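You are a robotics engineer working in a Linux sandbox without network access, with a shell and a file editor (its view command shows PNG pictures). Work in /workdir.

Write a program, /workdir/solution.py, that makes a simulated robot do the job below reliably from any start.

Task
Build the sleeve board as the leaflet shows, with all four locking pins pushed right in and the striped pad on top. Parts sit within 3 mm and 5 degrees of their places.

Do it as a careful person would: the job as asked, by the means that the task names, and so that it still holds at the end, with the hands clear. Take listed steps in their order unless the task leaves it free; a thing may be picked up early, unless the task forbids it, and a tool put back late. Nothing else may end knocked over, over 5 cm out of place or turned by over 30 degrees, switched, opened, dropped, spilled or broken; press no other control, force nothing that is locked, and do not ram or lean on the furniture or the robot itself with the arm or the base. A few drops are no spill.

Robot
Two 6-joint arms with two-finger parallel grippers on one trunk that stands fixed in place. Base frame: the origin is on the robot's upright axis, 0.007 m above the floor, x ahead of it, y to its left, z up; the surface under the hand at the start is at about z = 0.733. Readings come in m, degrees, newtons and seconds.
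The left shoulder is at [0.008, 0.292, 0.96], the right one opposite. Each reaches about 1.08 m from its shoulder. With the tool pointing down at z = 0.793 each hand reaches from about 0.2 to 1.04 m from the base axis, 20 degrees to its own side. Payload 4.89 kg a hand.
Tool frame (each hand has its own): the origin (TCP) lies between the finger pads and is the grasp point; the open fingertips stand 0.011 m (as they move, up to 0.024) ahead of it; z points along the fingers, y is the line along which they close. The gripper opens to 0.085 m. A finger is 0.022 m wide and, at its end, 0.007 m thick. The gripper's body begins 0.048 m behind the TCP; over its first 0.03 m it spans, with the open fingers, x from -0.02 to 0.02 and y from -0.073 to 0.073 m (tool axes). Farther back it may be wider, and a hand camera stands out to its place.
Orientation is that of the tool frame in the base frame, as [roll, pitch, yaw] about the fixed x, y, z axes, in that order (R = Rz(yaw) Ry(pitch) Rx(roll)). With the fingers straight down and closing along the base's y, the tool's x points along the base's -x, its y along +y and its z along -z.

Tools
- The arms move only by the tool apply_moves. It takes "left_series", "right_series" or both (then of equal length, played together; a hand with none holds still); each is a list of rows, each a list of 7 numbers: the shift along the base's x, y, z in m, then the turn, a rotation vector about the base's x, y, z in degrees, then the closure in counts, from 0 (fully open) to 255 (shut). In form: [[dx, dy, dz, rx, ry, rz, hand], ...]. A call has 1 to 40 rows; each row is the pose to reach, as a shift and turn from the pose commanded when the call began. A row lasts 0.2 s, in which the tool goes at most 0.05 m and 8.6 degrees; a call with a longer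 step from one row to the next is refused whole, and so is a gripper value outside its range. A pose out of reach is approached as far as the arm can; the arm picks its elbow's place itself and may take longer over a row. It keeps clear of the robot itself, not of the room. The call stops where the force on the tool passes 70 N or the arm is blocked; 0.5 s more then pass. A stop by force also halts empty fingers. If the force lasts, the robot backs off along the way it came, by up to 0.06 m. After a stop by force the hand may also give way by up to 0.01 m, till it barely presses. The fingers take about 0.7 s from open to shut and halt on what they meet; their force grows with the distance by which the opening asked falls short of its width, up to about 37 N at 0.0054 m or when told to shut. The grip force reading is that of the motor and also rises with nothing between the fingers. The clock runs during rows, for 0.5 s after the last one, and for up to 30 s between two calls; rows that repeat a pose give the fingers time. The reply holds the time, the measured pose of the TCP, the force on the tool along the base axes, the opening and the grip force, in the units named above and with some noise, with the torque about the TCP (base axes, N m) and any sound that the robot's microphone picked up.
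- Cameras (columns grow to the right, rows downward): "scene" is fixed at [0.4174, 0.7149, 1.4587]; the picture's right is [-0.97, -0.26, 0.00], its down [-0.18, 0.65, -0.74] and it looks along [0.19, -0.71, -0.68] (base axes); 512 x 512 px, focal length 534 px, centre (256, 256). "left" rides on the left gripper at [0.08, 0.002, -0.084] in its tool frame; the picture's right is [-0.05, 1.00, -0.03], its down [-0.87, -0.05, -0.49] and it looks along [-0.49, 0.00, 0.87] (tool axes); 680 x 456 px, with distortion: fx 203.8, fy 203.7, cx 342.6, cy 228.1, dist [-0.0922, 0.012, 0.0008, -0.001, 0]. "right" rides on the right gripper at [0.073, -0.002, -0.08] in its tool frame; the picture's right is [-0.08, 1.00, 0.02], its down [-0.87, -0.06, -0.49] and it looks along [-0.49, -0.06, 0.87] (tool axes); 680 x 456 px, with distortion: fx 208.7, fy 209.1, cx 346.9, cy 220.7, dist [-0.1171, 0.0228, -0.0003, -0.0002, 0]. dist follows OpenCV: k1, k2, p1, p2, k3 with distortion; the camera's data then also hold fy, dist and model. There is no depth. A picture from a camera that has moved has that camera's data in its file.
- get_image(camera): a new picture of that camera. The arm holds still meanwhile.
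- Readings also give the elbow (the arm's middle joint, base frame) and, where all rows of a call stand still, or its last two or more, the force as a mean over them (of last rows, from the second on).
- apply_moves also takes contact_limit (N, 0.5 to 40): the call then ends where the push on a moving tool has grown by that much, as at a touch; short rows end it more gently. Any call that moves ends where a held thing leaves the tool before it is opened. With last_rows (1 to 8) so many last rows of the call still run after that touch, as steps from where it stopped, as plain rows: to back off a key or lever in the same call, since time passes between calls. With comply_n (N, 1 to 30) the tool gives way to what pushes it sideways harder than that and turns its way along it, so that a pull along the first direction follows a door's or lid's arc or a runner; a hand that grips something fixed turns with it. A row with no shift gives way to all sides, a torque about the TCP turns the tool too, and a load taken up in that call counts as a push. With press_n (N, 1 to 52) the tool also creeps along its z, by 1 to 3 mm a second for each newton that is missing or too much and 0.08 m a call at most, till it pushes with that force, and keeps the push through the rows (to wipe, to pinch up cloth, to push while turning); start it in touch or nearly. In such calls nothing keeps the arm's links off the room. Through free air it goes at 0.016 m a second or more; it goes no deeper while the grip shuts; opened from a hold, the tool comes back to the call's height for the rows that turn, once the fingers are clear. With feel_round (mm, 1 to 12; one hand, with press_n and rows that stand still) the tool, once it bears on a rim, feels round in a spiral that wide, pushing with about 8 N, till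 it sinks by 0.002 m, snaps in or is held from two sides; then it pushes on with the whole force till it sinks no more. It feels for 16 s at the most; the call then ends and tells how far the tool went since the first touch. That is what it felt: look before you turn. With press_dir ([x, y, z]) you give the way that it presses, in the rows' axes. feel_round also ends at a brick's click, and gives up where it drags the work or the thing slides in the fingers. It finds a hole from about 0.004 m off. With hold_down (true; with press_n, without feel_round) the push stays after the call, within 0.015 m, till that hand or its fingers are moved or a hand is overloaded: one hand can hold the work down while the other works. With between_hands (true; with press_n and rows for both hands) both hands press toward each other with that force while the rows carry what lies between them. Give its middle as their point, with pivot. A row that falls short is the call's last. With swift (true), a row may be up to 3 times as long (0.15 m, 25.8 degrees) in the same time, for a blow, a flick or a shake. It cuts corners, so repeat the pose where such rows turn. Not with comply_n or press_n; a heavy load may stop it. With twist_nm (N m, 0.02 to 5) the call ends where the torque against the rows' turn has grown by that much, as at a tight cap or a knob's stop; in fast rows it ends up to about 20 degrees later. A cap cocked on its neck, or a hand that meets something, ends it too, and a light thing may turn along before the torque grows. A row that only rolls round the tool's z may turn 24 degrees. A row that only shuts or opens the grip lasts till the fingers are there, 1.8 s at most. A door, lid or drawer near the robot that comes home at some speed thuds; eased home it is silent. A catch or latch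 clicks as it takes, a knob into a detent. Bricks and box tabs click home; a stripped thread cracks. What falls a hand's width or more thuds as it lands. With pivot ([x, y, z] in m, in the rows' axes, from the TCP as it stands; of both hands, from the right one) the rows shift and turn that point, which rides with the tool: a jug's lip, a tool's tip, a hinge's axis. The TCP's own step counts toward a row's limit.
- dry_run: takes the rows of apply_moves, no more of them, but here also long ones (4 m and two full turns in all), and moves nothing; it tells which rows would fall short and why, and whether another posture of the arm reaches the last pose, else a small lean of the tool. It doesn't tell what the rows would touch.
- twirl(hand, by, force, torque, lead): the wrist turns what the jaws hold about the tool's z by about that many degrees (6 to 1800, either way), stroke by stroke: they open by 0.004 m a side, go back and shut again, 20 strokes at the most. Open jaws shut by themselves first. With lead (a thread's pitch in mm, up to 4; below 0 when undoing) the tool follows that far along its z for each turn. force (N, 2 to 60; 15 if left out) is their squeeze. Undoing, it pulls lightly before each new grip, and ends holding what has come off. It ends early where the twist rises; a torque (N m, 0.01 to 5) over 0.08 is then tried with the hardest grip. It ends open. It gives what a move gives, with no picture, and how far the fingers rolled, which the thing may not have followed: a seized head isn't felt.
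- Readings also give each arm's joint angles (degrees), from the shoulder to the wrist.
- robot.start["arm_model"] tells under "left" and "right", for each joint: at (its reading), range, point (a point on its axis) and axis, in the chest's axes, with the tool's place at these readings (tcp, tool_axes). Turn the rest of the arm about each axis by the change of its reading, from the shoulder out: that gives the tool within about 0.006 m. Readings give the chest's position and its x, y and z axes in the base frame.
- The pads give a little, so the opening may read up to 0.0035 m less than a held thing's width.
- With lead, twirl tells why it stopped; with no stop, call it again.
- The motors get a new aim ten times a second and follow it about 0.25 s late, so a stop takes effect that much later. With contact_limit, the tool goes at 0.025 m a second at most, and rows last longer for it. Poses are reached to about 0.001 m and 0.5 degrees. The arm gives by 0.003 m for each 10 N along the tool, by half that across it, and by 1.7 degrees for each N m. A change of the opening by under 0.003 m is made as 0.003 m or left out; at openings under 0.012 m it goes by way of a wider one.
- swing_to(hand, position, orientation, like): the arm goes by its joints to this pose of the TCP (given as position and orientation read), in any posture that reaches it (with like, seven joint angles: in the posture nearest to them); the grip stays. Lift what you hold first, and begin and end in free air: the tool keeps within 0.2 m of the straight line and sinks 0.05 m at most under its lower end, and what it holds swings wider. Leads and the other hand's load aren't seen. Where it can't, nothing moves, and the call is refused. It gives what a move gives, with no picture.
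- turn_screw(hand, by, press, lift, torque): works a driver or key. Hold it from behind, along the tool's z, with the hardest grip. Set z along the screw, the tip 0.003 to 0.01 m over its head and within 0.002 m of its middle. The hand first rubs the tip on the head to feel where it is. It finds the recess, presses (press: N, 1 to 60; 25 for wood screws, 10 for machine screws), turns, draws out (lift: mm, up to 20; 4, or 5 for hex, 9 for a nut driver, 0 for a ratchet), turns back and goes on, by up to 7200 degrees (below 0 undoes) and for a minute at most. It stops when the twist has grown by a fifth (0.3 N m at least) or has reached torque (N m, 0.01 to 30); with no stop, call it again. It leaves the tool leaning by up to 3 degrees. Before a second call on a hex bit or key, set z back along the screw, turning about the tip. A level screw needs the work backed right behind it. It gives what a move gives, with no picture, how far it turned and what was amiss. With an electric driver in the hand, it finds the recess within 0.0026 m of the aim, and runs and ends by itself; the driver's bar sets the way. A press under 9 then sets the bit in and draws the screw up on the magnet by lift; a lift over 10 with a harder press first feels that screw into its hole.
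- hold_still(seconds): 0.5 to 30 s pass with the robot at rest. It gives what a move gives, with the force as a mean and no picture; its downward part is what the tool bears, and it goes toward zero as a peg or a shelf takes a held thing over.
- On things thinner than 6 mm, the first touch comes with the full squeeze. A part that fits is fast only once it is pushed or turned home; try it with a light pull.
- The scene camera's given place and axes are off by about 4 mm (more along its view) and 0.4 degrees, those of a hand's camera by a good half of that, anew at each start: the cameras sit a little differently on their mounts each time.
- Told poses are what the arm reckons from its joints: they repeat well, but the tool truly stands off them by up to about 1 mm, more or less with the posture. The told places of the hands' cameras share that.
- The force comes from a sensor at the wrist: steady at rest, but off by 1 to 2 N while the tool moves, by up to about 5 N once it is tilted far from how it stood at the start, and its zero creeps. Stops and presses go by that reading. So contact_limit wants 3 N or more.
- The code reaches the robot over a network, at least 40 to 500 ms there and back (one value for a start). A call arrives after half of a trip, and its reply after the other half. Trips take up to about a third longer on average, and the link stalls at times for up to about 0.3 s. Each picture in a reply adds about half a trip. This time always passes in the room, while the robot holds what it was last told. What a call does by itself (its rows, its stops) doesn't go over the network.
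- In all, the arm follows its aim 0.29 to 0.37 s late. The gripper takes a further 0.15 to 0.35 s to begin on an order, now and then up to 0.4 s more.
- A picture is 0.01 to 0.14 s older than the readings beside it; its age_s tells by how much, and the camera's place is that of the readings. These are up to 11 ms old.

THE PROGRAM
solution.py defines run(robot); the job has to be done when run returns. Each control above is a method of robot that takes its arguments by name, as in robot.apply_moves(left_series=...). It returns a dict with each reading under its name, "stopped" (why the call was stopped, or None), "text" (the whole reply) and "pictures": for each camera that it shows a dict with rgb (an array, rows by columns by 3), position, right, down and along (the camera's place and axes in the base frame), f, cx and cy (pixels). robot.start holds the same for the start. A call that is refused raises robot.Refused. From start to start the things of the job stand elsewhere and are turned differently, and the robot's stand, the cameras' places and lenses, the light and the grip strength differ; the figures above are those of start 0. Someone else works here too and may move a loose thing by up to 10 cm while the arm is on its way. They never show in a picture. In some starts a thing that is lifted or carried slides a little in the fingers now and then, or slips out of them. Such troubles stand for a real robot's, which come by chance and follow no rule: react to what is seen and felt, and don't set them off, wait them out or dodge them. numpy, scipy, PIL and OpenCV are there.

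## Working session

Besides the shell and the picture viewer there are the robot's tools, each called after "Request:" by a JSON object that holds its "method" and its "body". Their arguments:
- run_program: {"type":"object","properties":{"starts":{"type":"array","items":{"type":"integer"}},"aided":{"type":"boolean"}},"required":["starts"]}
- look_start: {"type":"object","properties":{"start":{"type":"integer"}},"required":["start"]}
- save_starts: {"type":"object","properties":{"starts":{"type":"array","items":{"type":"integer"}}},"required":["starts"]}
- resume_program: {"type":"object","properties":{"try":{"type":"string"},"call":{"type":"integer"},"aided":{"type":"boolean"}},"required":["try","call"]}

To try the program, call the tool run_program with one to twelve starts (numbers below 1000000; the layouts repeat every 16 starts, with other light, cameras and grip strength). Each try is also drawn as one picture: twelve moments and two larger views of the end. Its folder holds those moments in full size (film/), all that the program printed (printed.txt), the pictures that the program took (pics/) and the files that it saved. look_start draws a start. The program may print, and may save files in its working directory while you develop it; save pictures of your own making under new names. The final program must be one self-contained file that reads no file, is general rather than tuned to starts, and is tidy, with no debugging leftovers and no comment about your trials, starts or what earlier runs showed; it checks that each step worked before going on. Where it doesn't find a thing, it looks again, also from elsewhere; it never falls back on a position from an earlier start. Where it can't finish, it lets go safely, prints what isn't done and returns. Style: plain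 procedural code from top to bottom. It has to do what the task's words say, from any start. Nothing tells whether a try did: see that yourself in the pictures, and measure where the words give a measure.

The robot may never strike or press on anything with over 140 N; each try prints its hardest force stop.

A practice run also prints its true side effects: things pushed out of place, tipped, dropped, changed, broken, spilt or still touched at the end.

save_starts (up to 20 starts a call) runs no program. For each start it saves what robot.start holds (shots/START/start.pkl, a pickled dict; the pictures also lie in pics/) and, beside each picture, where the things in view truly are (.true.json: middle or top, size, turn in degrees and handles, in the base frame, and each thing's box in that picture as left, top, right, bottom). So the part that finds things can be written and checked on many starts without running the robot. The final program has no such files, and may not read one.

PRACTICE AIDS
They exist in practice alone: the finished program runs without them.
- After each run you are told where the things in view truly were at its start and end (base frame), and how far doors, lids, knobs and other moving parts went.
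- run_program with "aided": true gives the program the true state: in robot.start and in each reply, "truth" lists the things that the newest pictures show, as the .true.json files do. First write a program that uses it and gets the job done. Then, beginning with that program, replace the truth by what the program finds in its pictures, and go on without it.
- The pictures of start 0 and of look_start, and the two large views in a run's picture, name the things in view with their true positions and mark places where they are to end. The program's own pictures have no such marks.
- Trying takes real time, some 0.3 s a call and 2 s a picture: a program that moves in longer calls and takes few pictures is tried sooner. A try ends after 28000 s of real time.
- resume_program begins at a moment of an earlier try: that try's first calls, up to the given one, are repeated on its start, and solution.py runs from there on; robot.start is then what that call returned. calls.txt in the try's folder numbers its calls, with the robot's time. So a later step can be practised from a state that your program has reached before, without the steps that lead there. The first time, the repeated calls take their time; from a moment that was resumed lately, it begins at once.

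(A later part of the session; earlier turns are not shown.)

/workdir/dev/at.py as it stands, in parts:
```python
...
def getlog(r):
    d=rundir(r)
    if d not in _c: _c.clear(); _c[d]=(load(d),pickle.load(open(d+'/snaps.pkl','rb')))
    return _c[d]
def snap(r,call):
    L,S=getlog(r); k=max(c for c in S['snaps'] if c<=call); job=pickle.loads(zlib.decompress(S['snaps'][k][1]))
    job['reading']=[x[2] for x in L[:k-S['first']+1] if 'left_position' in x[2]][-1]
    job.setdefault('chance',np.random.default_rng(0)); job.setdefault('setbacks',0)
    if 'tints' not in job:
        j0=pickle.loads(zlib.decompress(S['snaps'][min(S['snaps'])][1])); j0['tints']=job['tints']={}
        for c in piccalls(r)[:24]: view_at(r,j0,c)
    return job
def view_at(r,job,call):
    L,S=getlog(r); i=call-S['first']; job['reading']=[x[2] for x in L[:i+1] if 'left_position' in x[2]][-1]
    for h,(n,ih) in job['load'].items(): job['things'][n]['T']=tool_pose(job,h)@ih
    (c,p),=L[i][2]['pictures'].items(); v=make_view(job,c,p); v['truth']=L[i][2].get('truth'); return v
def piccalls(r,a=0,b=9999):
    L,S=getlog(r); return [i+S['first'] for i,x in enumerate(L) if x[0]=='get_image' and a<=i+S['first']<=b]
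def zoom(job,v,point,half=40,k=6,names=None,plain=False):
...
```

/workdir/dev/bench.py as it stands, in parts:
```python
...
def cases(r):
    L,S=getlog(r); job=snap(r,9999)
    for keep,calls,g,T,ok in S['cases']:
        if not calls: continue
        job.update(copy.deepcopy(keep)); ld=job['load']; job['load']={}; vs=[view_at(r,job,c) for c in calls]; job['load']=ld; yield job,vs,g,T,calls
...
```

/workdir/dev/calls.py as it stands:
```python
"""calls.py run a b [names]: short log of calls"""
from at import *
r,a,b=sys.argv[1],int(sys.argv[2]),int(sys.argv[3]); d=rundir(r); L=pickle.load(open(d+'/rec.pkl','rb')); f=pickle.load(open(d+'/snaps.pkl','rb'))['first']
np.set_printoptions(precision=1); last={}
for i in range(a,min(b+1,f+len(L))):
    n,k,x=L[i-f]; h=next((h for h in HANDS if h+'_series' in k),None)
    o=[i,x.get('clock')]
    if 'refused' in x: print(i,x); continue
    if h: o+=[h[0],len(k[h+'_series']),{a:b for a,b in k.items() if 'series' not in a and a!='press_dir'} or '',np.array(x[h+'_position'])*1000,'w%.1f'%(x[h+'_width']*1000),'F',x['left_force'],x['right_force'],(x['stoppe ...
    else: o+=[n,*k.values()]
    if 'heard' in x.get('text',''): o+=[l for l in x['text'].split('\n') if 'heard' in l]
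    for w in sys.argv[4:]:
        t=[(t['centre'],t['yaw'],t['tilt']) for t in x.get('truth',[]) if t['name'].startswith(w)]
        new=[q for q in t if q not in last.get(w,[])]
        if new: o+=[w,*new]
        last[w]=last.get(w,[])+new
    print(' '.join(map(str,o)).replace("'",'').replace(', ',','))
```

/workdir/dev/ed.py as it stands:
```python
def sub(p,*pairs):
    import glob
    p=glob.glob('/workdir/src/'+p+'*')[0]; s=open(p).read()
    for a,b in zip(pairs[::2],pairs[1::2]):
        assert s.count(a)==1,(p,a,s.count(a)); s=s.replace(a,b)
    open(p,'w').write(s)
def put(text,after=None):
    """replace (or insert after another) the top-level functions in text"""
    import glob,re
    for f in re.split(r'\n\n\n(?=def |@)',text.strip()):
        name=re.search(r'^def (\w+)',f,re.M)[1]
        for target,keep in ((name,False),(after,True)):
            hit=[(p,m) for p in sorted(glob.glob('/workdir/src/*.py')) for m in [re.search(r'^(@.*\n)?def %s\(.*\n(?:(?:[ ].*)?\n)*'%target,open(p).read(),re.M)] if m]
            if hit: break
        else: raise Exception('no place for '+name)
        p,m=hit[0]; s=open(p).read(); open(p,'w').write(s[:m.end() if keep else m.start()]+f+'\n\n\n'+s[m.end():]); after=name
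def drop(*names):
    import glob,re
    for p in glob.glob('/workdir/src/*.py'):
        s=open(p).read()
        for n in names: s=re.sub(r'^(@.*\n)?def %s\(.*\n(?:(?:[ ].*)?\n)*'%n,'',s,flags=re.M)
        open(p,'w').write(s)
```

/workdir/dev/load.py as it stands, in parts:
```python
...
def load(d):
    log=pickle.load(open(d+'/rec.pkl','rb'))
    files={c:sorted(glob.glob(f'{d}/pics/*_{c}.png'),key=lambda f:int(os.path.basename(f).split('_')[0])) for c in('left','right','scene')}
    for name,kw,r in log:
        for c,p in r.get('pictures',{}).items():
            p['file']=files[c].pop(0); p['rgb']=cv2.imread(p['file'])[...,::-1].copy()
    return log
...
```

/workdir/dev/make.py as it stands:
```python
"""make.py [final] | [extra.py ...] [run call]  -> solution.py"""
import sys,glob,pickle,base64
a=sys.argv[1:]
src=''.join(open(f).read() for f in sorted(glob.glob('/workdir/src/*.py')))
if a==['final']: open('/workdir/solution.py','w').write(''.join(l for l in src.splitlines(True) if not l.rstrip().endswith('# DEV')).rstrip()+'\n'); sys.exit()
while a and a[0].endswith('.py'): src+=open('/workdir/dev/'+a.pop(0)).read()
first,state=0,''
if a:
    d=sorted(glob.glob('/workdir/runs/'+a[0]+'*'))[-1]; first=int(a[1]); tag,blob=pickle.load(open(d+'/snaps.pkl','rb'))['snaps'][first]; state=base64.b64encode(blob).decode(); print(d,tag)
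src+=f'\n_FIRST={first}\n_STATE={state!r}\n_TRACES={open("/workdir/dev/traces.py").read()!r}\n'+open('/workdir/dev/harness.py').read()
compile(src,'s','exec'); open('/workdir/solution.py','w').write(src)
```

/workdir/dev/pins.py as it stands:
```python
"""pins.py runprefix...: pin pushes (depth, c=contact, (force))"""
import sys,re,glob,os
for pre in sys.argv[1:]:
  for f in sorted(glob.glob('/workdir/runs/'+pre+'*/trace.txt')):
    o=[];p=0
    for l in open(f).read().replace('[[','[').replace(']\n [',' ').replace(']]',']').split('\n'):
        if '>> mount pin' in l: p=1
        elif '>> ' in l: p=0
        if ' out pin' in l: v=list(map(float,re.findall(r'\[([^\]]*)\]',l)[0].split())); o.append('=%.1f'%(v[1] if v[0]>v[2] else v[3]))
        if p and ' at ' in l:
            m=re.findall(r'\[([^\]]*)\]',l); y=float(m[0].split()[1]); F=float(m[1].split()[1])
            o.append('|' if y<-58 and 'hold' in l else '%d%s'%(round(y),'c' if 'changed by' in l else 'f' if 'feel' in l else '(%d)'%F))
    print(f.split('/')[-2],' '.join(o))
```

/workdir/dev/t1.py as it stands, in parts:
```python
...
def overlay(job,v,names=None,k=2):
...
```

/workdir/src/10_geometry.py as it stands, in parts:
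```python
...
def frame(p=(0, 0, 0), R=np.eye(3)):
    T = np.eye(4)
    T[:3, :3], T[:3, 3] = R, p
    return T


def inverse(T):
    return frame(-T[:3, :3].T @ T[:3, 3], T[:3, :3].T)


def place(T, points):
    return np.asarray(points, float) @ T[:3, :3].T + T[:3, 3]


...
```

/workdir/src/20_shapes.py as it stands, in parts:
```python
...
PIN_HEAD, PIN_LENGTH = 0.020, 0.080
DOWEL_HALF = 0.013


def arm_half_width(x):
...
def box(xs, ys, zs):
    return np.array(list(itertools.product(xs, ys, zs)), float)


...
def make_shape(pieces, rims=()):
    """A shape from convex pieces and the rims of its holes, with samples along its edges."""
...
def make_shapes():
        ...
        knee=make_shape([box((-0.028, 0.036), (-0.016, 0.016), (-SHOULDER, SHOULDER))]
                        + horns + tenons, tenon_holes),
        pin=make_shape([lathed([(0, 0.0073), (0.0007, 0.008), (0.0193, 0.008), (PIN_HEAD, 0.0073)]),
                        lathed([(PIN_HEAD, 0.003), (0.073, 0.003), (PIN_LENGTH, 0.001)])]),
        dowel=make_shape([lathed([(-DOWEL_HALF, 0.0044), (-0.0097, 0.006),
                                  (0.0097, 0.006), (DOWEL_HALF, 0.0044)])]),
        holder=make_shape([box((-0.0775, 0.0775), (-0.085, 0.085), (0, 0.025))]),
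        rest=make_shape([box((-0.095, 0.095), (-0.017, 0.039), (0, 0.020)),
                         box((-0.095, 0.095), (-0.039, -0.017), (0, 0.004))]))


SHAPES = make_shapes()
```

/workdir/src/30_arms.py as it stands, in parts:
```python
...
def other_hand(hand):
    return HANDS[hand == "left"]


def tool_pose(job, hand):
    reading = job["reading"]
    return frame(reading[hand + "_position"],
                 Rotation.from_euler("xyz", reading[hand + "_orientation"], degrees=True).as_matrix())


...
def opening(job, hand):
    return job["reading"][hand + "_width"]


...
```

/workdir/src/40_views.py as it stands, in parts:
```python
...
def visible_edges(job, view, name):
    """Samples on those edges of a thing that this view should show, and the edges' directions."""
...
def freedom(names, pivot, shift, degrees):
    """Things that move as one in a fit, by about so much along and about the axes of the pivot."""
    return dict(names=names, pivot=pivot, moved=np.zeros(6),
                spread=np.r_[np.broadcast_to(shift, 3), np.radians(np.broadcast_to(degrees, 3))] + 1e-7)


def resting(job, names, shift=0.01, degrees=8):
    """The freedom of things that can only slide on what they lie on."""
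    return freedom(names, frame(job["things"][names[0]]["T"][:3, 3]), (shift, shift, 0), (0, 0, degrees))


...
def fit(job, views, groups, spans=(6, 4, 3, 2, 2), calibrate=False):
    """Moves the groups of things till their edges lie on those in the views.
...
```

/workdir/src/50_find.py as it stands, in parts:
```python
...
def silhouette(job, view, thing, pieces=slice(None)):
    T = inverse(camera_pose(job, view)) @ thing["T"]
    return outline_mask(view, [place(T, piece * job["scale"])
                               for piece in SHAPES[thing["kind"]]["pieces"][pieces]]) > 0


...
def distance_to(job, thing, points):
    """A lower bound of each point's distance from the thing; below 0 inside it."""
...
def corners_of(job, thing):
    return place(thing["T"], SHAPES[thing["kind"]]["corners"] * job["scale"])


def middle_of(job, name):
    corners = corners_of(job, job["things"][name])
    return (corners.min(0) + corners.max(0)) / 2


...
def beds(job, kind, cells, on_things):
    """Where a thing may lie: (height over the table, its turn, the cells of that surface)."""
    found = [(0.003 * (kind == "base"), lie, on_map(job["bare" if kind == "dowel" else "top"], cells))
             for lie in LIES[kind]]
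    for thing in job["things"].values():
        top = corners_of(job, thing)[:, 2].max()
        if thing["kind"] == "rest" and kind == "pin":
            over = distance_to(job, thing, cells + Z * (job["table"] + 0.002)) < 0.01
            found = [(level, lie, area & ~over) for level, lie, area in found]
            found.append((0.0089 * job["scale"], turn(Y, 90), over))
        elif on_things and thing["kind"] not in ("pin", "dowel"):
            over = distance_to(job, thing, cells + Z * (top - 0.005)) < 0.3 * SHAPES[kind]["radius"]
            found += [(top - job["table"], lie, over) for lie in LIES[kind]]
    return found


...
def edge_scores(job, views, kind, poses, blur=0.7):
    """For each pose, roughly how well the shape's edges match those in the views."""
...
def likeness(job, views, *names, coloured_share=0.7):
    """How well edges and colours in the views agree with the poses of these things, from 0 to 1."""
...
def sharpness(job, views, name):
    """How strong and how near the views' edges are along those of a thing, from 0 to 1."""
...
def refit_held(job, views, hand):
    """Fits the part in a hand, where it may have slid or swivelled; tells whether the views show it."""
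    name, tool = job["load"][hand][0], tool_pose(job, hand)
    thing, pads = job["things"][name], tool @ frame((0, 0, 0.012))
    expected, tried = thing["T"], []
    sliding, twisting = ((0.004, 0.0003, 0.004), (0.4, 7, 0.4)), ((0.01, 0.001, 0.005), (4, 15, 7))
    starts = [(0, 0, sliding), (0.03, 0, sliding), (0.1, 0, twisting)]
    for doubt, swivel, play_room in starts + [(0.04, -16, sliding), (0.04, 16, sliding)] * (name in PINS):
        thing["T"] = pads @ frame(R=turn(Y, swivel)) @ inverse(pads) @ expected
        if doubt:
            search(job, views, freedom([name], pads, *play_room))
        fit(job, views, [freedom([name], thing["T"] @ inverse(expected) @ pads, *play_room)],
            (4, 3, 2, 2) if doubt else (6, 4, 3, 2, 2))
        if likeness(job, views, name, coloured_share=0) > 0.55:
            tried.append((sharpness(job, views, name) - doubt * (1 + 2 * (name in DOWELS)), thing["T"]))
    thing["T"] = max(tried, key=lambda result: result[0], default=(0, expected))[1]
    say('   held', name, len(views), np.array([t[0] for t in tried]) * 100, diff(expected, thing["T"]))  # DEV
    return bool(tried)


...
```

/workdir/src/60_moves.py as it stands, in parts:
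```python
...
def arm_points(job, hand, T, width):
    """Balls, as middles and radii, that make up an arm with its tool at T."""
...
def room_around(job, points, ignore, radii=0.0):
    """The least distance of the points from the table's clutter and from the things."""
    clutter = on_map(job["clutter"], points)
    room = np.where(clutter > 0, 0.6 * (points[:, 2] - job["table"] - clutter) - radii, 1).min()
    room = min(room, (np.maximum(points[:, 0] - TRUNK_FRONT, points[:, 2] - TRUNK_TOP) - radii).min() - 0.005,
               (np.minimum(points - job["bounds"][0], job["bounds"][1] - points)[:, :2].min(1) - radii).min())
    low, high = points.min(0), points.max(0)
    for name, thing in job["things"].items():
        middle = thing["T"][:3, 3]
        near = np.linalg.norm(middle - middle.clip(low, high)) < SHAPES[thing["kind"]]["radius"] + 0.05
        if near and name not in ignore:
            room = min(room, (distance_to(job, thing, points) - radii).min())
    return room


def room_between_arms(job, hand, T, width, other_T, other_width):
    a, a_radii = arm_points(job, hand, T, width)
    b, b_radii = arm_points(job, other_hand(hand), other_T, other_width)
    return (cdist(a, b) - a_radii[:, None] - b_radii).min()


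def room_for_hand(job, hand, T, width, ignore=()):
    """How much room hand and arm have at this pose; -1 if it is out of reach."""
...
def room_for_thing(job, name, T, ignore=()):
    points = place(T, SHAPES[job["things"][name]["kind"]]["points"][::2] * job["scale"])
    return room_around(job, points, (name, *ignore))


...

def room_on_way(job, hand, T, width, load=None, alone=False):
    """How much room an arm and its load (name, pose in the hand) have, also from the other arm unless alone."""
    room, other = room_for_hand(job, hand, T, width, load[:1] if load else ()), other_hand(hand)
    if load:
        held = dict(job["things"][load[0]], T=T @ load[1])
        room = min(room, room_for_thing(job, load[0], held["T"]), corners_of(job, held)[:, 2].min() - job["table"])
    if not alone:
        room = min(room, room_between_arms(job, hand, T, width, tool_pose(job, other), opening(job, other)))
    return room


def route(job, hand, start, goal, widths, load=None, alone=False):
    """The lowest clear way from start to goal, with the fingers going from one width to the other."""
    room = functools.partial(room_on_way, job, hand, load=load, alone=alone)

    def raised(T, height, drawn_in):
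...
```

```bash
cd /workdir/dev; export OPENBLAS_NUM_THREADS=1; W=300 python3 calls.py 027_start26 98 103; W=300 python3 calls.py 027_start42 116 119; python3 - <<'E'
from at import *
r='027_start26'; job=snap(r,97); L,S=getlog(r)
for c in (100,101):
    print(L[c][2]['right_joint angles'], np.array(L[c][1]['right_series'])[-1]*1000)
job['reading']=L[101][2]; T=tool_pose(job,'right'); R=job['things']['rest']['T']; print('tool in rest',inverse(R)@T*100); print('tool in pin', inverse(job['things']['pin 2']['T'])@T*100)
print(room_for_hand(job,'right',T,.038,['pin 2']), L[101][2]['text'])
v=view_at(r,job,99); cv2.imwrite('/workdir/v/a.png',zoom(job,v,middle_of(job,'pin 2'),110,4))
E
```

```text
98 256.5 r 14  [ 308.8 -250.3  823.8] w56.0 F [-0.2,0.0,0.8] [1.2,-0.5,0.2] 
99 None get_image right
100 258.9 r 3  [ 312.4 -251.8  811.9] w38.0 F [-0.3,0.1,0.7] [1.4,-0.9,0.4] 
101 261.0 r 4 {contact_limit: 8} [ 320.1 -257.5  786.8] w38.0 F [-0.3,-0.1,0.7] [1.3,-0.2,1.4] stopped in row 4 (right hand): the force on the tool changed by as much as was asked; the commanded pose now lies on the rows line,as far along as the tool got
102 262.3 r 3  [ 320.1 -257.4  787.8] w38.0 F [-0.4,-0.2,0.7] [1.3,-0.4,0.0] 
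103 263.6 r 1  [ 320.1 -257.4  787.8] w51.9 F [-0.1,0.0,0.6] [1.2,-0.3,0.1] 
116 325.5 r 3  [ 311.3 -253.1  810.5] w38.4 F [0.0,0.4,-0.1] [0.5,-0.6,1.5] 
117 327.8 r 4 {contact_limit: 8} [ 319.8 -259.2  785.4] w38.4 F [-0.3,0.4,-0.1] [0.6,1.0,6.6] 
118 329.4 r 1  [ 320.4 -259.9  784.2] w16.3 F [-0.5,0.2,-0.1] [1.9,-0.5,3.1] 
119 331.7 r 4 {contact_limit: 8} [ 320.  -259.9  813. ] w16.3 F [0.2,0.4,0.0] [1.5,-0.4,0.1] 
[22.7, 2.0, 0.0, 156.4, 168.5, 108.4, 14.7] [     3.56     -1.83    -12.32     68.85   -472.54   -271.19 139900.42]
[20.8, 10.6, 0.0, 157.4, 178.7, 107.9, 12.8] [     8.35     -6.84    -27.99      0.        0.        0.   139900.42]
tool in rest [[  4.48 -96.7   25.08  -3.16]
 [-96.75   2.05  25.19  -3.97]
 [-24.87 -25.4  -93.47   3.75]
 [  0.     0.     0.   100.  ]]
tool in pin [[ 24.87  25.4   93.47  -2.03]
 [ -5.5   96.72 -24.81   0.62]
 [-96.7    1.03  25.45   0.07]
 [  0.     0.     0.   100.  ]]
0.004181732018651562 clock: 261.0
left_position: [0.3223, 0.1906, 0.8236]
left_orientation: [179.9, 10.7, -176.9]
left_force: [-0.3, -0.1, 0.7]
left_ft_torque: [0.01, -0.02, 0.0]
left_width: 0.0452
left_grasp_force: 0.1
left_joint angles: [22.0, -0.7, 0.0, 150.9, 159.9, 94.6, 24.7]
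left_elbow: [0.0529, 0.4152, 1.3849]
right_position: [0.3201, -0.2575, 0.7868]
right_orientation: [-164.8, 14.4, -171.7]
right_force: [1.3, -0.2, 1.4]
right_ft_torque: [0.04, 0.18, -0.01]
right_width: 0.038
right_grasp_force: 0.0
right_joint angles: [20.8, 10.6, 0.0, 157.4, 178.7, 107.9, 12.8]
right_elbow: [0.13, -0.3858, 1.378]
right joints allow a turn about the tool's z of: [160.0, -180.0]
chest position: [-0.0, 0.0, 0.9599]
chest axes: [[1.0, 0.0, 0.0], [0.0, 1.0, 0.0], [0.0, 0.0, 1.0]]
stopped in row 4 (right hand): the force on the tool changed by as much as was asked; the commanded pose now lies on the row's line, as far along as the tool got
```

View /workdir/v/a.png

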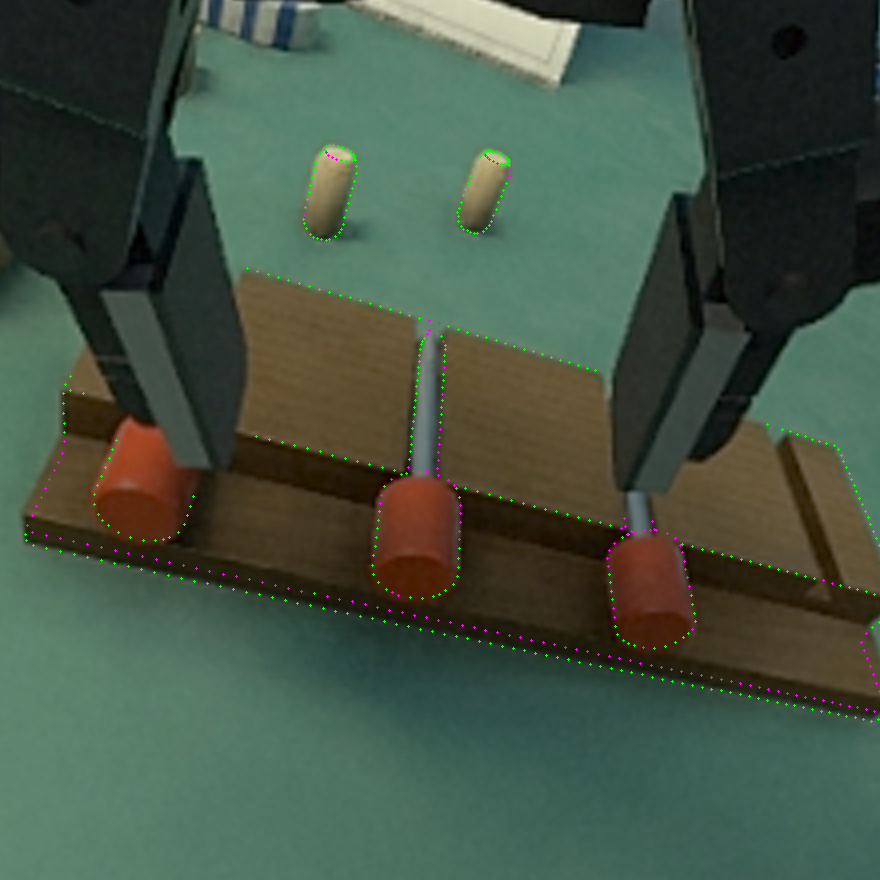

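```bash
cd /workdir/dev; export OPENBLAS_NUM_THREADS=1; python3 - <<'E'
from at import *
t1.say=lambda *a:None
for r,calls in (('027_start26',(77,99,106,108,110,113)),('027_start42',(77,101,108,110,112,115))):
    job=snap(r,74); pc=piccalls(r); vs=[view_at(r,job,min(pc,key=lambda p:abs(p-c))) for c in calls]; T=job['things']['rest']['T']; o=[]
    for h in (.004,.007,.008,.009,.010):
        SHAPES['rest']=make_shape([box((-0.095, 0.095), (-0.017, 0.039), (0, 0.020)),box((-0.095, 0.095), (-0.039, -0.017), (0, h))])
        job['things']['rest']['T']=T; fit(job,vs,[resting(job,['rest'])]); o.append((h,round(float(likeness(job,vs,'rest')),3),round(float(sharpness(job,vs,'rest')),3)))
    print(o)
E
for s in 26 42 2006 66; do echo == $s; ./tr 027_start$s | grep -E "SETB|ERR|brace|pushed|move|found|feel" | cut -c1-120; done; python3 pins.py 027
```

```text
[(0.004, 0.773, 0.804), (0.007, 0.808, 0.875), (0.008, 0.895, 0.915), (0.009, 0.898, 0.925), (0.01, 0.886, 0.912)]
[(0.004, 0.722, 0.787), (0.007, 0.817, 0.867), (0.008, 0.91, 0.916), (0.009, 0.921, 0.932), (0.01, 0.887, 0.911)]
== 26
74 ERR pin 1 [ 2.2 -0.2 0.5] -84 90
85 ERR pin 1 [ 0.4 1.9 -1. ] -87 90
97 ERR pin 2 [ 1.7 -0.1 0.5] -84 90
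104 SETBACK the fingers missed pin 2
111 found pin 2 1.86 [ 359.3 -261.3 766.5] [-57.3 0. -0. ]
111 ERR pin 2 [0.8 1.7 0.5] -84 90
111 ERR pin 2 [0.8 1.7 0.5] -84 90
118 SETBACK the fingers missed pin 2
124 found pin 2 1.866 [ 360. -262.3 766.5] [-57.3 -0. 0. ]
== 42
106 SETBACK the fingers missed pin 2
113 found pin 2 1.805 [ 359.5 -262.3 766.1] [-57.3 -0. -0. ]
123 ERR pin 2 [-3.4 0.7 0.5] -88 90
148 ERR base [-0. 2. -0.5] -87 0
155 ERR pin 3 [-4.4 1. 0.1] -84 90
179 ERR pin 4 [-5.8 -1. 0.1] -84 90
207 brace left [7. 0.8 1.6] [ 24.3 -34.2 -90.8 -6.6 4.6 13.9]
217 ERR dowel 1 [-0.3 2. 0.1] -70 0
228 ERR base [-2. 1. -0.5] -86 0
236 ERR dowel 1 [-0.4 0.4 -6.6] -57 1
241 ERR dowel 1 [-0.4 0.4 -6.6] -57 1
264 ERR dowel 2 [-0.6 1. -2.6] 151 1
283 ERR pad [-0.9 4.2 -0.2] -87 0
290 ERR pad [-1.1 4.8 -1.1] -87 1
295 at [-1.9 -0.4 -0.4] F [-1.1 -0.4 -1.1] ['press_n', 'press_dir', 'feel_round'] it sank and bears again, or is held fr
299 ERR pad [-1.1 2. -0.3] -86 0
== 2006
57 move knee left [ 0. -0.7 0.7] [914.5 390.4 793. ]
242 ERR pad [1.7 0. 0.1] -86 0
== 66
57 move knee left [ 0. -0.7 -0.7] [743.3 570. 808.1]
65 ERR knee [ 0.2 -2.1 -1.1] 180 14
69 ERR knee [ 0.4 -3. 0.3] 180 13
210 ERR dowel 1 [ 0.2 -0.6 -6.3] -91 1
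215 ERR dowel 1 [ 0.2 -0.5 -6.3] -91 1
240 ERR dowel 2 [-0.7 -0.2 -5.3] 68 0
245 ERR dowel 2 [ 0.6 -0.7 -5.3] 68 0
263 ERR pad [ 0. 8.7 -1.4] -75 11
267 ERR pad [ 0.5 8.9 -0.7] -79 2
027_start2006 | -1c 0c =-0.9 | 0c =-0.1 | 0c =0.2 | 0c =0.2
027_start26 | 4c =-0.0 | 4c =-0.7 | 2c =0.5 | 3c =-0.4
027_start42 | -52c -50c 6(-12) =0.2 | -55c -52c 1c =-0.3 | -54c -52c 1c =0.2 | -34c -31c -30c -32(-5) 9(-26) 4(-8) =0.1
027_start66 | 0c =-1.8 | 1c =-1.5 | 1c =0.3 | 1c =-0.1
```

```bash
cd /workdir/dev; export OPENBLAS_NUM_THREADS=1; ./tr 027_start66 | awk '/mount pad/{p=1} p' | cut -c1-150; ./tr 027_start42 | awk '/mount pin 3/{p=1} /secure pin 4/{p=0} /mount pad/{p=1} p' | cut -c1-150; python3 calls.py 027_start66 254 268 striped | cut -c1-200
```

```text
251 >> mount pad
251 plan left [ 0.6 0. -0.8]
253 refit pad 1 [(0.9)] [-0.2 -1.6 -0. ] [ 0. -0. -0.]
256 width 0.05372 0.054 [-1.2 -1.6 2.4]
263 held pad 2 [66.3] [-2.9 2.2 1.1] [ -5.6 -10.3 5.1]
263 refit arm 2 [(0.93)] [-0.1 -0.7 0. ] [0. 0. 0.]
263 ERR pad [ 0. 8.7 -1.4] -75 11
267 held pad 2 [77.8 77.6] [ 0.3 0. -0.5] [0. 0. 0.3]
267 refit arm 2 [(0.92)] [ 0.1 -0.1 0. ] [0. 0. 0.]
267 ERR pad [ 0.5 8.9 -0.7] -79 2
268 at [-0.5 0.4 17.4] F [ 1.1 -0.2 -0. ] ['contact_limit'] 
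272 at [-0.5 -0.2 13.3] F [ 0.6 -0.1 3.1] [] 
274 at [ 1.9 -2.8 13.3] F [0.4 0.9 2.5] [] 
276 at [-3.9 -0.6 13.4] F [ 1.3 -0.9 -0.5] [] 
281 held pad 2 [76.6 87.4] [ 9.1 -1.7 0.4] [-0.8 0.3 0.1]
281 refit arm 2 [(0.92)] [-0.5 0.5 0. ] [ 0. -0. 0.]
285 held pad 2 [92.1 89.1 82. ] [ 0.3 -0.1 -0.2] [ 0.3 -0.1 -0.1]
285 refit arm 2 [(0.94)] [0. 0.1 0. ] [0. 0. 0.]
286 at [ 0.1 -0.1 17.7] F [ 1.6 -0.6 -0.1] ['contact_limit'] 
290 at [ 0.2 -1.3 1.3] F [0.8 0.2 1.8] [] 
292 mount pad -> None
292 >> secure pad
294 refit arm 2 [(0.86)] [-0.1 -0.8 0. ] [-0. -0. -0.]
294 out pad [78.5 0.1 65.9 0.8]
298 bear left [-2.5 -1.1 50.3] -0.2992 0
304 bear left [ 0.4 -3.8 51. ] -2.199 0
308 secure pad -> None
155 >> mount pin 3
155 plan right [ 1. 0. -0.]
155 ERR pin 3 [-4.4 1. 0.1] -84 90
157 refit pin 3 1 [(0.84), (0.87)] [-0. -0.5 4.8] [-1.7 -0. 0. ]
160 width 0.01637 0.0163 [ 0.6 -0.3 1.1]
166 held pin 3 2 [75.2 66.9 61.4 61.4 63.8] [ 0. 0. -0.1] [0.2 0.2 0. ]
166 refit arm 2 [(0.91)] [ 0.9 -0. 0. ] [ 0. 0. -0.1]
170 bear left [-4.6 0.8 50.9] -0.5135 45
170 at [ 0.5 -65.9 -0.2] F [ 0.3 -0.5 1. ] ['press_n', 'press_dir', 'hold_down'] 
171 at [ -0.2 -54.4 0.3] F [ 0.3 -1.1 -0.3] ['contact_limit'] CONTACT
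172 at [ -0.1 -52.2 0.9] F [ 0.6 -0.2 -1. ] ['contact_limit'] CONTACT
173 at [-0. 1.4 0.3] F [-0.6 -1.7 -0.1] ['contact_limit'] CONTACT
177 mount pin 3 -> None
177 >> secure pin 3
179 refit arm 2 [(0.94)] [-0.1 1.4 0. ] [ 0. 0. -0.1]
179 out pin 3 [100. 0.2 90. 0.2]
179 secure pin 3 -> None
179 >> mount pin 4
179 plan right [1. 0. 0.3]
179 ERR pin 4 [-5.8 -1. 0.1] -84 90
181 refit pin 4 1 [(0.99)] [-0. 0.2 5.1] [0. 0. 0.]
184 width 0.01637 0.016 [ 0.3 -0.9 0.6]
189 held pin 4 2 [66.5 59. 53.8 57.7 58.9] [ 0.3 -0. -0.4] [-0.3 0. 0. ]
189 refit arm 2 [(0.93)] [-0.1 -0.2 -0. ] [-0. -0. 0.1]
193 bear left [-8. -8.2 51. ] -0.5135 45
193 at [ -0.1 -65.5 -0. ] F [ 0.9 -0.5 0.3] ['press_n', 'press_dir', 'hold_down'] 
194 at [ -0.5 -34.1 0.5] F [ 1.2 -1.7 0.2] ['contact_limit'] CONTACT
195 at [ -0.5 -30.9 0.7] F [-1.2 2.3 -0.7] ['contact_limit'] CONTACT
196 at [ -0.4 -29.9 -0.2] F [-0.3 2.9 0.2] ['contact_limit'] CONTACT
207 brace left [7. 0.8 1.6] [ 24.3 -34.2 -90.8 -6.6 4.6 13.9]
207 at [ -0.7 -31.7 0.1] F [ 0.8 -5.9 1.1] [] 
208 at [-1.5 9. 0.6] F [ -0.2 -26. 3.4] ['contact_limit'] 
212 at [-1. 3.8 -0.1] F [ 0.2 -8. -0.7] [] 
215 mount pin 4 -> None
271 >> mount pad
271 plan left [ 0. -0. -1.]
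273 refit pad 1 [(0.96)] [-0.1 -0.7 -0. ] [ 0. 0. -0.]
276 width 0.05354 0.0541 [0.9 0.4 0. ]
283 held pad 2 [66.3 84.4] [ -3. -0.9 -14.6] [ 0.8 0.2 -0.4]
283 refit arm 2 [(0.86)] [-0.7 0.2 0. ] [-0. -0. 0.1]
283 ERR pad [-0.9 4.2 -0.2] -87 0
290 held pad 2 [86.2 82.6 77.3] [ 0.9 -0.1 -0.7] [-1.1 -0.3 0.1]
290 refit arm 2 [(0.93)] [0.8 0. 0. ] [-0. -0. 0.1]
290 ERR pad [-1.1 4.8 -1.1] -87 1
291 at [ 1.1 -0.1 17.4] F [ 0.2 0.2 -2.7] ['contact_limit'] 
294 at [ 0.5 -0.6 12.9] F [1.3 1.5 2.3] [] 
295 at [-1.9 -0.4 -0.4] F [-1.1 -0.4 -1.1] ['press_n', 'press_dir', 'feel_round'] it sank and bears again, or is held from
297 mount pad -> None
297 >> secure pad
299 refit arm 2 [(0.86)] [ 0.3 0. -0. ] [-0. -0. 0.1]
299 out pad [78.3 0.2 64.5 1.4]
299 ERR pad [-1.1 2. -0.3] -86 0
303 bear left [-4.1 2.1 50. ] 0.3105 0
308 bear left [-1.6 -2.8 50. ] -1.589 0
311 secure pad -> None
254 700.4 l 3  [950.8  78.  792.3] w76.0 F [0.0,-0.9,-0.4] [0.0,-0.2,0.5]  striped ([0.952,0.041,0.752],-90.0,0)
255 702.8 l 4 {contact_limit: 8} [951.4  60.5 767.7] w76.0 F [-0.5,-0.9,0.0] [0.1,-0.1,0.3] 
256 705.3 l 1  [951.3  60.7 768. ] w54.0 F [-1.2,-1.6,2.4] [0.0,0.0,0.4] 
257 707.7 l 4 {contact_limit: 8} [951.6  60.6 797.4] w54.0 F [-0.3,-1.9,-1.9] [-0.2,-0.2,0.8]  striped ([0.952,0.041,0.781],-90.0,0)
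258 712.9 l 18  [741.5  23.1 933.8] w58.0 F [9.2,13.6,-0.1] [-9.2,-15.9,-0.8]  striped ([0.75,0.002,0.917],-69.0,2)
259 717.4 r 17  [ 359.2 -418.8 1041.2] w0.0 F [-0.8,-2.3,-0.1] [0.6,0.2,0.0]  striped ([0.744,-0.007,0.919],-73.0,11)
260 719.1 l 3  [736.9  12.3 931.4] w57.6 F [-0.9,-0.4,0.2] [0.4,0.3,-0.3]  striped ([0.742,-0.01,0.918],-74.0,11)
261 722.6 r 12  [ 645.7  -79.3 1012.4] w85.1 F [-0.5,-1.2,0.5] [0.1,-1.1,-0.4] 
262 None get_image right striped ([0.742,-0.01,0.918],-75.0,11)
263 None get_image left
264 727.5 l 7  [734.9   8.  932.5] w57.6 F [0.2,-1.2,-0.6] [0.4,-1.7,-0.6]  striped ([0.74,-0.012,0.916],-79.0,1)
265 729.3 r 3  [ 646.6  -76.7 1012.5] w85.1 F [0.1,-0.9,-0.6] [1.0,-1.7,-0.3] 
266 None get_image right
267 None get_image left striped ([0.74,-0.012,0.916],-79.0,2)
268 733.5 l 3 {contact_limit: 8} [735.8   8.9 917.6] w57.6 F [0.0,-1.1,0.0] [1.2,-1.7,-0.4]  striped ([0.741,-0.011,0.901],-79.0,2)
```

```bash
cd /workdir/dev; export OPENBLAS_NUM_THREADS=1; python3 - <<'E'
from ed import *
sub('20','(0, 0.004))]))','(0, REST_LEDGE))]))','DOWEL_HALF = 0.013\n','DOWEL_HALF = 0.013\nREST_LEDGE = 0.0089\n')
sub('50','0.0089 * job','REST_LEDGE * job')
sub('60','''            room = min(room, (distance_to(job, thing, points) - radii).min())
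''','''            grazing = 0.0022 * (name == "rest")
            room = min(room, (distance_to(job, thing, points) - radii).min() + grazing)
''')
put('''
def room_on_way(job, hand, T, width, load=None, alone=False):
    """How much room an arm and its load (name, pose in the hand) have, also from the other arm unless alone."""
    rooms, other = [room_for_hand(job, hand, T, width, load[:1] if load else ())], other_hand(hand)
    other_state = tool_pose(job, other), opening(job, other)
    if not alone:
        rooms.append(room_between_arms(job, hand, T, width, *other_state))
    if load:
        held = dict(job["things"][load[0]], T=T @ load[1])
        rooms += [room_for_thing(job, load[0], held["T"]), corners_of(job, held)[:, 2].min() - job["table"]]
        if not alone:
            points, radii = arm_points(job, other, *other_state)
            rooms.append((distance_to(job, held, points) - radii).min() - 0.01)
    return min(rooms)
''')
E
cat > benchpad.py <<'E'
from bench import *
kind=sys.argv[1]; out=[]
for r in sys.argv[2:]:
    r=os.path.basename(r); L,S=getlog(r); S['cases']=[c for c in S.get('cases',[]) if c[0]['load'] and c[2]['names'][0]==kind and kind not in c[0]['built']]
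    for job,vs,g,T,calls in cases(r):
        t=[t for v in vs for t in v['truth'] or () if KIND.get(t['name'])==kind]
        if t and len(vs)==2:
            out.append(zlib.compress(pickle.dumps((r,calls,{k:x for k,x in job.items() if k not in('bare','top','clutter','workplace')},vs,g,t[0])),1))
pickle.dump(out,open(f'/tmp/held_{kind}.pkl','wb')); print(kind,len(out))
E
rm /tmp/tints*.pkl; python3 benchpad.py pad ../runs/02[1-7]*
cat > bench9.py <<'E'
from bench import *
ims=[]
for blob in pickle.load(open('/tmp/held_pad.pkl','rb')):
    r,calls,job,vs,g,t=pickle.loads(zlib.decompress(blob)); refit_held(job,vs,list(job['load'])[0]); T=job['things']['pad']['T']
    e=(place(T,(0,0,.01*job['scale']))-t['centre'])@T[:3,:3]*1000; print(r,calls,e)
    if abs(e[0])>3: ims.append(np.hstack([overlay(job,v) if 0 else zoom(job,v,T[:3,3],300,1,['pad'])[130:470] for v in vs]))
cv2.imwrite('/workdir/v/a.png',np.vstack(ims[::2]))
E
python3 bench9.py
```

```text
Traceback (most recent call last):
  File "/workdir/dev/benchpad.py", line 5, in <module>
    for job,vs,g,T,calls in cases(r):
                            ~~~~~^^^
  File "/workdir/dev/bench.py", line 4, in cases
    L,S=getlog(r); job=snap(r,9999)
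                       ~~~~^^^^^^^^
  File "/workdir/dev/at.py", line 15, in snap
    L,S=getlog(r); k=max(c for c in S['snaps'] if c<=call); job=pickle.loads(zlib.decompress(S['snaps'][k][1]))
                     ~~~^^^^^^^^^^^^^^^^^^^^^^^^^^^^^^^^^^
ValueError: max() iterable argument is empty
Traceback (most recent call last):
  File "/workdir/dev/bench9.py", line 3, in <module>
    for blob in pickle.load(open('/tmp/held_pad.pkl','rb')):
                            ~~~~^^^^^^^^^^^^^^^^^^^^^^^^^^
FileNotFoundError: [Errno 2] No such file or directory: '/tmp/held_pad.pkl'
```

View /workdir/v/a.png

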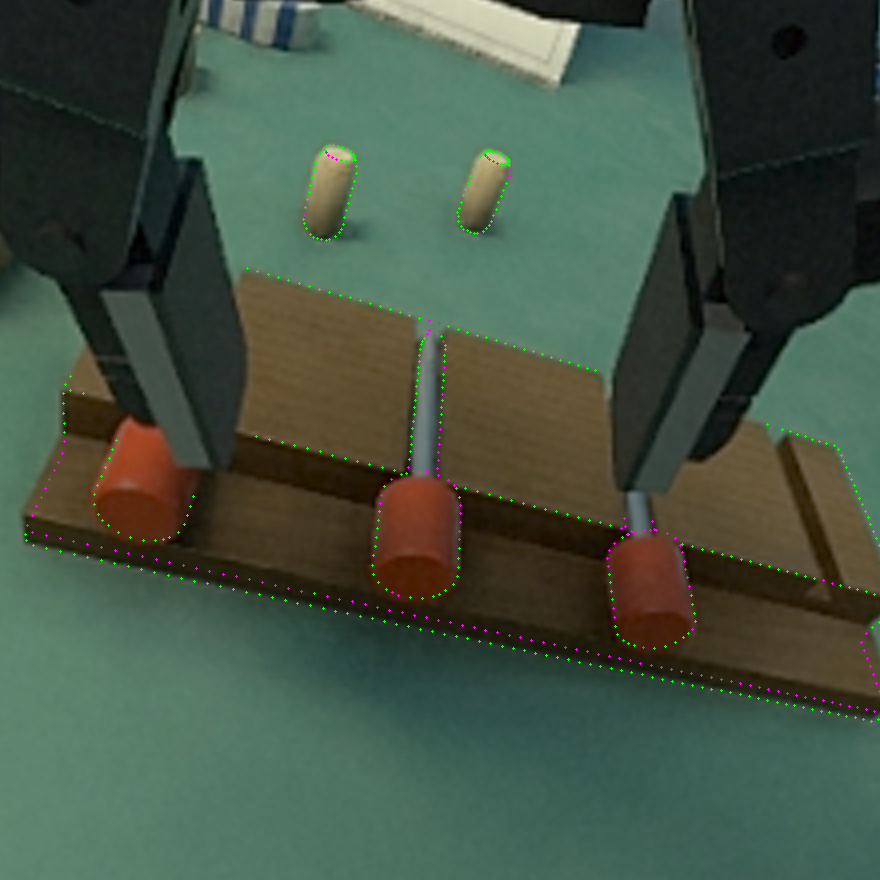

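```bash
cd /workdir/dev; export OPENBLAS_NUM_THREADS=1; python3 benchpad.py pad ../runs/02[3-7]* && python3 bench9.py
```

```text
pad 15
023_start1 [274, 275] [-1.15 -0.95 -0.9 ]
023_start11 [304, 305] [1.8  0.62 0.21]
023_start4 [276, 277] [-0.47  0.89 -0.61]
023_start4 [292, 293] [-0.1   0.36  0.24]
023_start5 [257, 258] [-0.07 -0.58 -0.08]
024_start1003 [262, 263] [ 0.95  0.4  -1.03]
024_start28 [279, 280] [ 0.62 -0.13 -0.73]
027_start2006 [252, 253] [ 0.17  0.78 -0.54]
027_start26 [270, 271] [-1.54 -0.44 -0.66]
027_start42 [282, 283] [-4.25 -0.66 -0.17]
027_start42 [289, 290] [-4.91 -0.8  -1.05]
027_start66 [262, 263] [-8.57  2.16  0.37]
027_start66 [266, 267] [-8.64  2.07 -0.71]
027_start66 [280, 281] [0.45 1.06 0.23]
027_start66 [284, 285] [ 0.33  0.5  -0.51]
```

View /workdir/v/a.png

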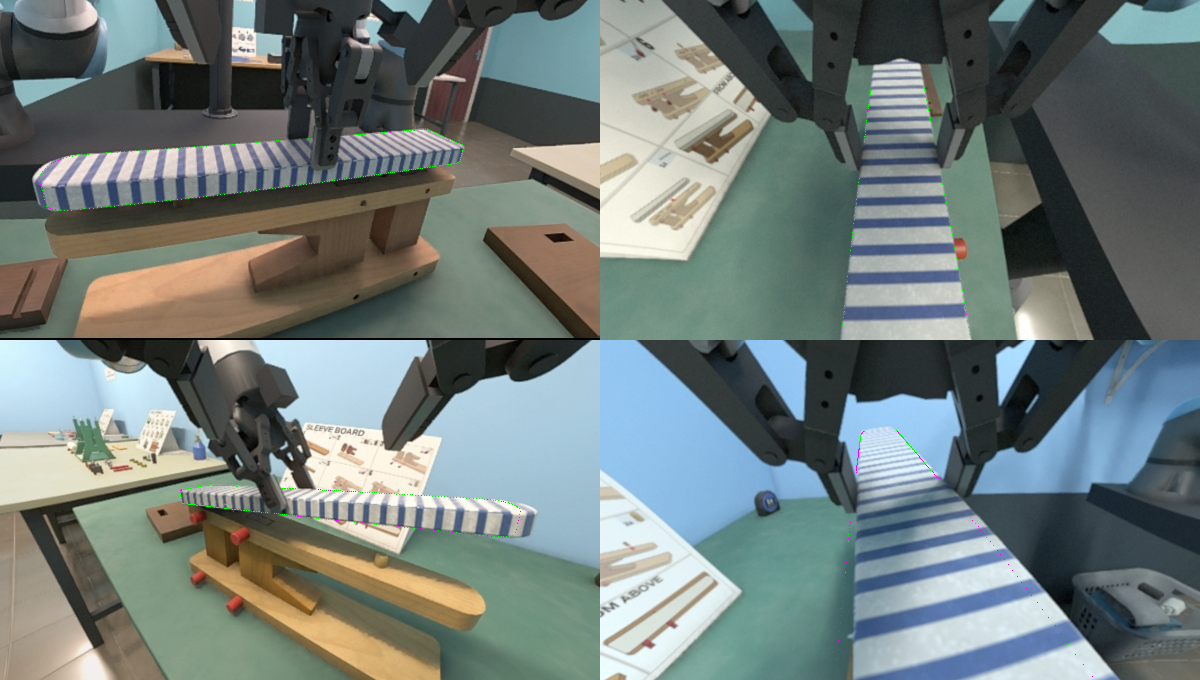

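```bash
cd /workdir/dev; export OPENBLAS_NUM_THREADS=1; cat > bench10.py <<'E'
from bench import *
def beyond(job,vs):
    T=job['things']['pad']['T']; s=job['scale']; m=[]
    for v in vs:
        p,a=visible_edges(job,v,'pad'); sil=silhouette(job,v,job['things']['pad']).astype(np.uint8)
        wide=sum(silhouette(job,v,dict(kind='pad',T=T@frame((d,0,0)))) for d in (-.012,.012))>0
        rim=wide&(cv2.dilate(sil,np.ones((3,3)))==0)&(v['free']>0); m+=list(v['colours']['stripes'][rim])
    return np.mean(m)
for blob in pickle.load(open('/tmp/held_pad.pkl','rb')):
    r,calls,job,vs,g,t=pickle.loads(zlib.decompress(blob)); refit_held(job,vs,list(job['load'])[0]); th=job['things']['pad']; T0=th['T']; res={}
    for d in np.arange(-12,13,3)*1e-3:
        th['T']=T0@frame((d,0,0)); fit(job,vs,[freedom(['pad'],th['T'],(.002,.001,.002),1)],(4,3,2,2)); T=th['T']
        e=(place(T,(0,0,.01*job['scale']))-t['centre'])@T[:3,:3]*1000
        res[round(e[0]/1.5)]='%.1f:%.0f/%.0f/%.0f'%(e[0],100*sharpness(job,vs,'pad'),10*edge_scores(job,vs,'pad',[T],1.5)[0],100*beyond(job,vs))
    print(r[9:],*[res[k] for k in sorted(res)])
E
python3 bench10.py
```

```text
1 -12.7:88/177/36 -9.3:91/179/33 -6.5:93/178/33 -2.9:92/177/30 -1.3:93/177/28 1.5:95/180/28 3.5:90/181/30 8.3:87/175/43 10.2:87/172/61
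11 -11.6:84/125/11 -8.7:85/130/8 -4.0:85/131/3 1.8:92/157/1 9.5:90/125/63 14.6:88/126/100
4 -13.8:86/173/70 -8.7:87/175/56 -6.0:88/184/43 -2.9:91/193/27 -0.0:93/209/9 1.2:93/215/8 4.8:89/211/21 7.2:87/199/26 9.6:86/196/33
4 -12.2:74/153/79 -9.0:75/154/57 -6.8:75/157/41 -2.8:78/158/20 -0.2:81/168/9 2.3:74/165/4 5.2:72/160/2 8.5:70/158/2 11.4:68/154/3
5 -11.9:88/198/91 -8.8:88/200/73 -6.4:88/200/54 -2.9:90/206/21 0.6:91/209/18 4.9:86/197/22 8.5:85/194/26 11.7:85/195/34
1003 -12.1:86/197/64 -8.2:87/196/62 -5.9:87/197/67 0.5:91/224/76 1.0:90/227/76 7.5:89/197/87 8.6:87/201/89 13.5:86/198/100
28 -10.7:81/151/97 -5.4:86/151/89 -5.0:87/149/89 0.7:90/169/82 7.2:87/152/93 9.0:84/152/95 13.4:85/149/100
2006 -11.7:84/183/31 -9.2:84/186/23 -5.5:82/190/12 -3.2:86/194/7 0.2:91/207/3 2.4:85/200/3 6.4:83/195/2 9.0:82/190/1 11.8:82/189/1
26 -13.4:85/183/42 -9.9:88/185/41 -7.1:90/185/45 -4.0:91/182/41 -1.6:92/178/44 0.6:94/178/44 3.8:88/171/51 6.9:86/166/61 10.3:85/159/85
42 -16.6:87/127/50 -11.4:92/137/39 -9.3:94/138/35 -6.5:94/136/51 -4.1:94/137/68 -1.3:96/134/80 -0.2:93/130/81 1.8:91/128/86 8.6:88/127/86
42 -17.0:83/189/19 -13.0:83/191/19 -10.0:85/196/18 -5.8:87/201/33 -3.5:87/202/43 -1.1:88/203/36 -0.0:88/200/38 2.7:85/189/52 7.6:85/180/85
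66 -18.8:72/81/95 -18.4:72/80/95 -12.9:74/82/100 -11.9:74/83/100 -8.7:77/82/100 -5.5:78/80/100 -0.9:78/75/100 -0.1:78/75/100
66 -18.1:74/64/94 -12.6:75/63/99 -10.8:77/65/100 -8.7:77/60/99 -5.0:78/65/98 -2.9:77/62/97 -0.2:77/68/86
66 -11.9:83/97/100 -8.7:84/98/99 -4.4:88/105/98 -2.7:89/106/97 0.5:89/115/97 4.0:81/100/87 6.8:79/93/89 12.5:76/85/77
66 -10.9:86/112/100 -9.6:86/113/100 -3.0:91/119/99 -1.6:91/121/99 0.6:92/120/97 6.6:87/111/98 8.6:88/111/98 12.7:88/108/97
```

```bash
cd /workdir/dev; export OPENBLAS_NUM_THREADS=1; python3 - <<'E'
from ed import *
put('''
def fit_pad_ends(job, views):
    """Shifts the pad along its length to where its ends match best, since a stripe can pass for an end."""
    pad = job["things"]["pad"]
    start, tried = pad["T"], []
    for shift in np.arange(-0.012, 0.013, 0.003):
        pad["T"] = start @ frame(shift * X)
        fit(job, views, [freedom(["pad"], pad["T"], (0.002, 0.0005, 0.002), 0.5)], (4, 3, 2, 2))
        tried.append((sharpness(job, views, "pad") - abs(shift), pad["T"]))
    pad["T"] = max(tried, key=lambda result: result[0])[1]
''',after='refit')
sub('50','''default=(0, expected))[1]
''','''default=(0, expected))[1]
    if tried and name == "pad":
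        fit_pad_ends(job, views)
''')
E
sed -i 's/^cv2.imwrite/if ims: cv2.imwrite/' bench9.py; python3 bench9.py; (ALL=1 python3 fake.py 10 2 4 5 >/tmp/o1 2>&1 & ALL=1 python3 fake.py 6 3 8 11; wait; cat /tmp/o1)
```

```text
023_start1 [274, 275] [ 1.59 -1.03 -0.89]
023_start11 [304, 305] [1.38 0.85 0.42]
023_start4 [276, 277] [-0.09  1.26 -0.47]
023_start4 [292, 293] [-0.16  0.5   0.26]
023_start5 [257, 258] [-0.09 -0.65 -0.  ]
024_start1003 [262, 263] [ 0.58  0.79 -1.03]
024_start28 [279, 280] [ 0.46 -0.09 -0.73]
027_start2006 [252, 253] [ 0.24  1.31 -0.49]
027_start26 [270, 271] [ 0.67 -0.69 -0.72]
027_start42 [282, 283] [-1.22 -0.32  0.03]
027_start42 [289, 290] [-3.56 -0.41 -1.06]
027_start66 [262, 263] [-0.03  2.19  0.48]
027_start66 [266, 267] [-4.98  1.8  -0.68]
027_start66 [280, 281] [0.19 0.62 0.01]
027_start66 [284, 285] [ 0.26  0.29 -0.53]
2006 0 OK 36s y-0.61 x0.20 pt:l0; MOVE ke:l45; noside knee; ke:l14; p1:r15; p2:r15; am:l0; p3:r15; p4:r15; d1:r0; d2:r0; pd:l15
3 0 OK 37s y-0.63 x0.20 pt:l0; MOVE ke:l30; ke:l14; p1:r15; p2:r15; am:l25; p3:r15; p4:r15; d1:r0; d2:r20; pd:l0
8 0 OK 42s y-0.60 x0.24 pt:l0; ke:l14; p1:r15; MOVE am:l0; p2:r15; am:l0; p3:r15; p4:r15; d1:r0; d2:r0; pd:r0
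1003 0 OK 28s y-0.59 x0.24 pt:l0; ke:l5; p1:r15; p2:r15; am:l0; p3:r15; p4:r15; d1:r0; d2:r0; pd:r0
42 0 OK 28s y-0.62 x0.10 pt:l0; ke:l14; p1:l10; p2:l10; am:l0; p3:r0; p4:r15; d1:r0; d2:r0; pd:l0
66 0 OK 34s y-0.60 x0.20 pt:l0; MOVE ke:l45; noside knee; ke:l14; p1:r15; p2:r15; am:r0; p3:r15; p4:r15; d1:r0; d2:r0; pd:l35
4 0 OK 22s y-0.60 x0.20 pt:l0; ke:l14; p1:l15; p2:r15; am:l0; p3:r15; p4:r15; d1:r5; d2:r0; MOVE pd:l45; pd:l10
5 0 OK 21s y-0.57 x0.11 pt:l0; MOVE ke:l30; ke:l14; p1:r15; p2:r15; am:l0; p3:r15; p4:r15; d1:r0; d2:r0; pd:l0
```

```bash
cd /workdir; python3 dev/make.py exp5.py
```

```text
(no output)
```

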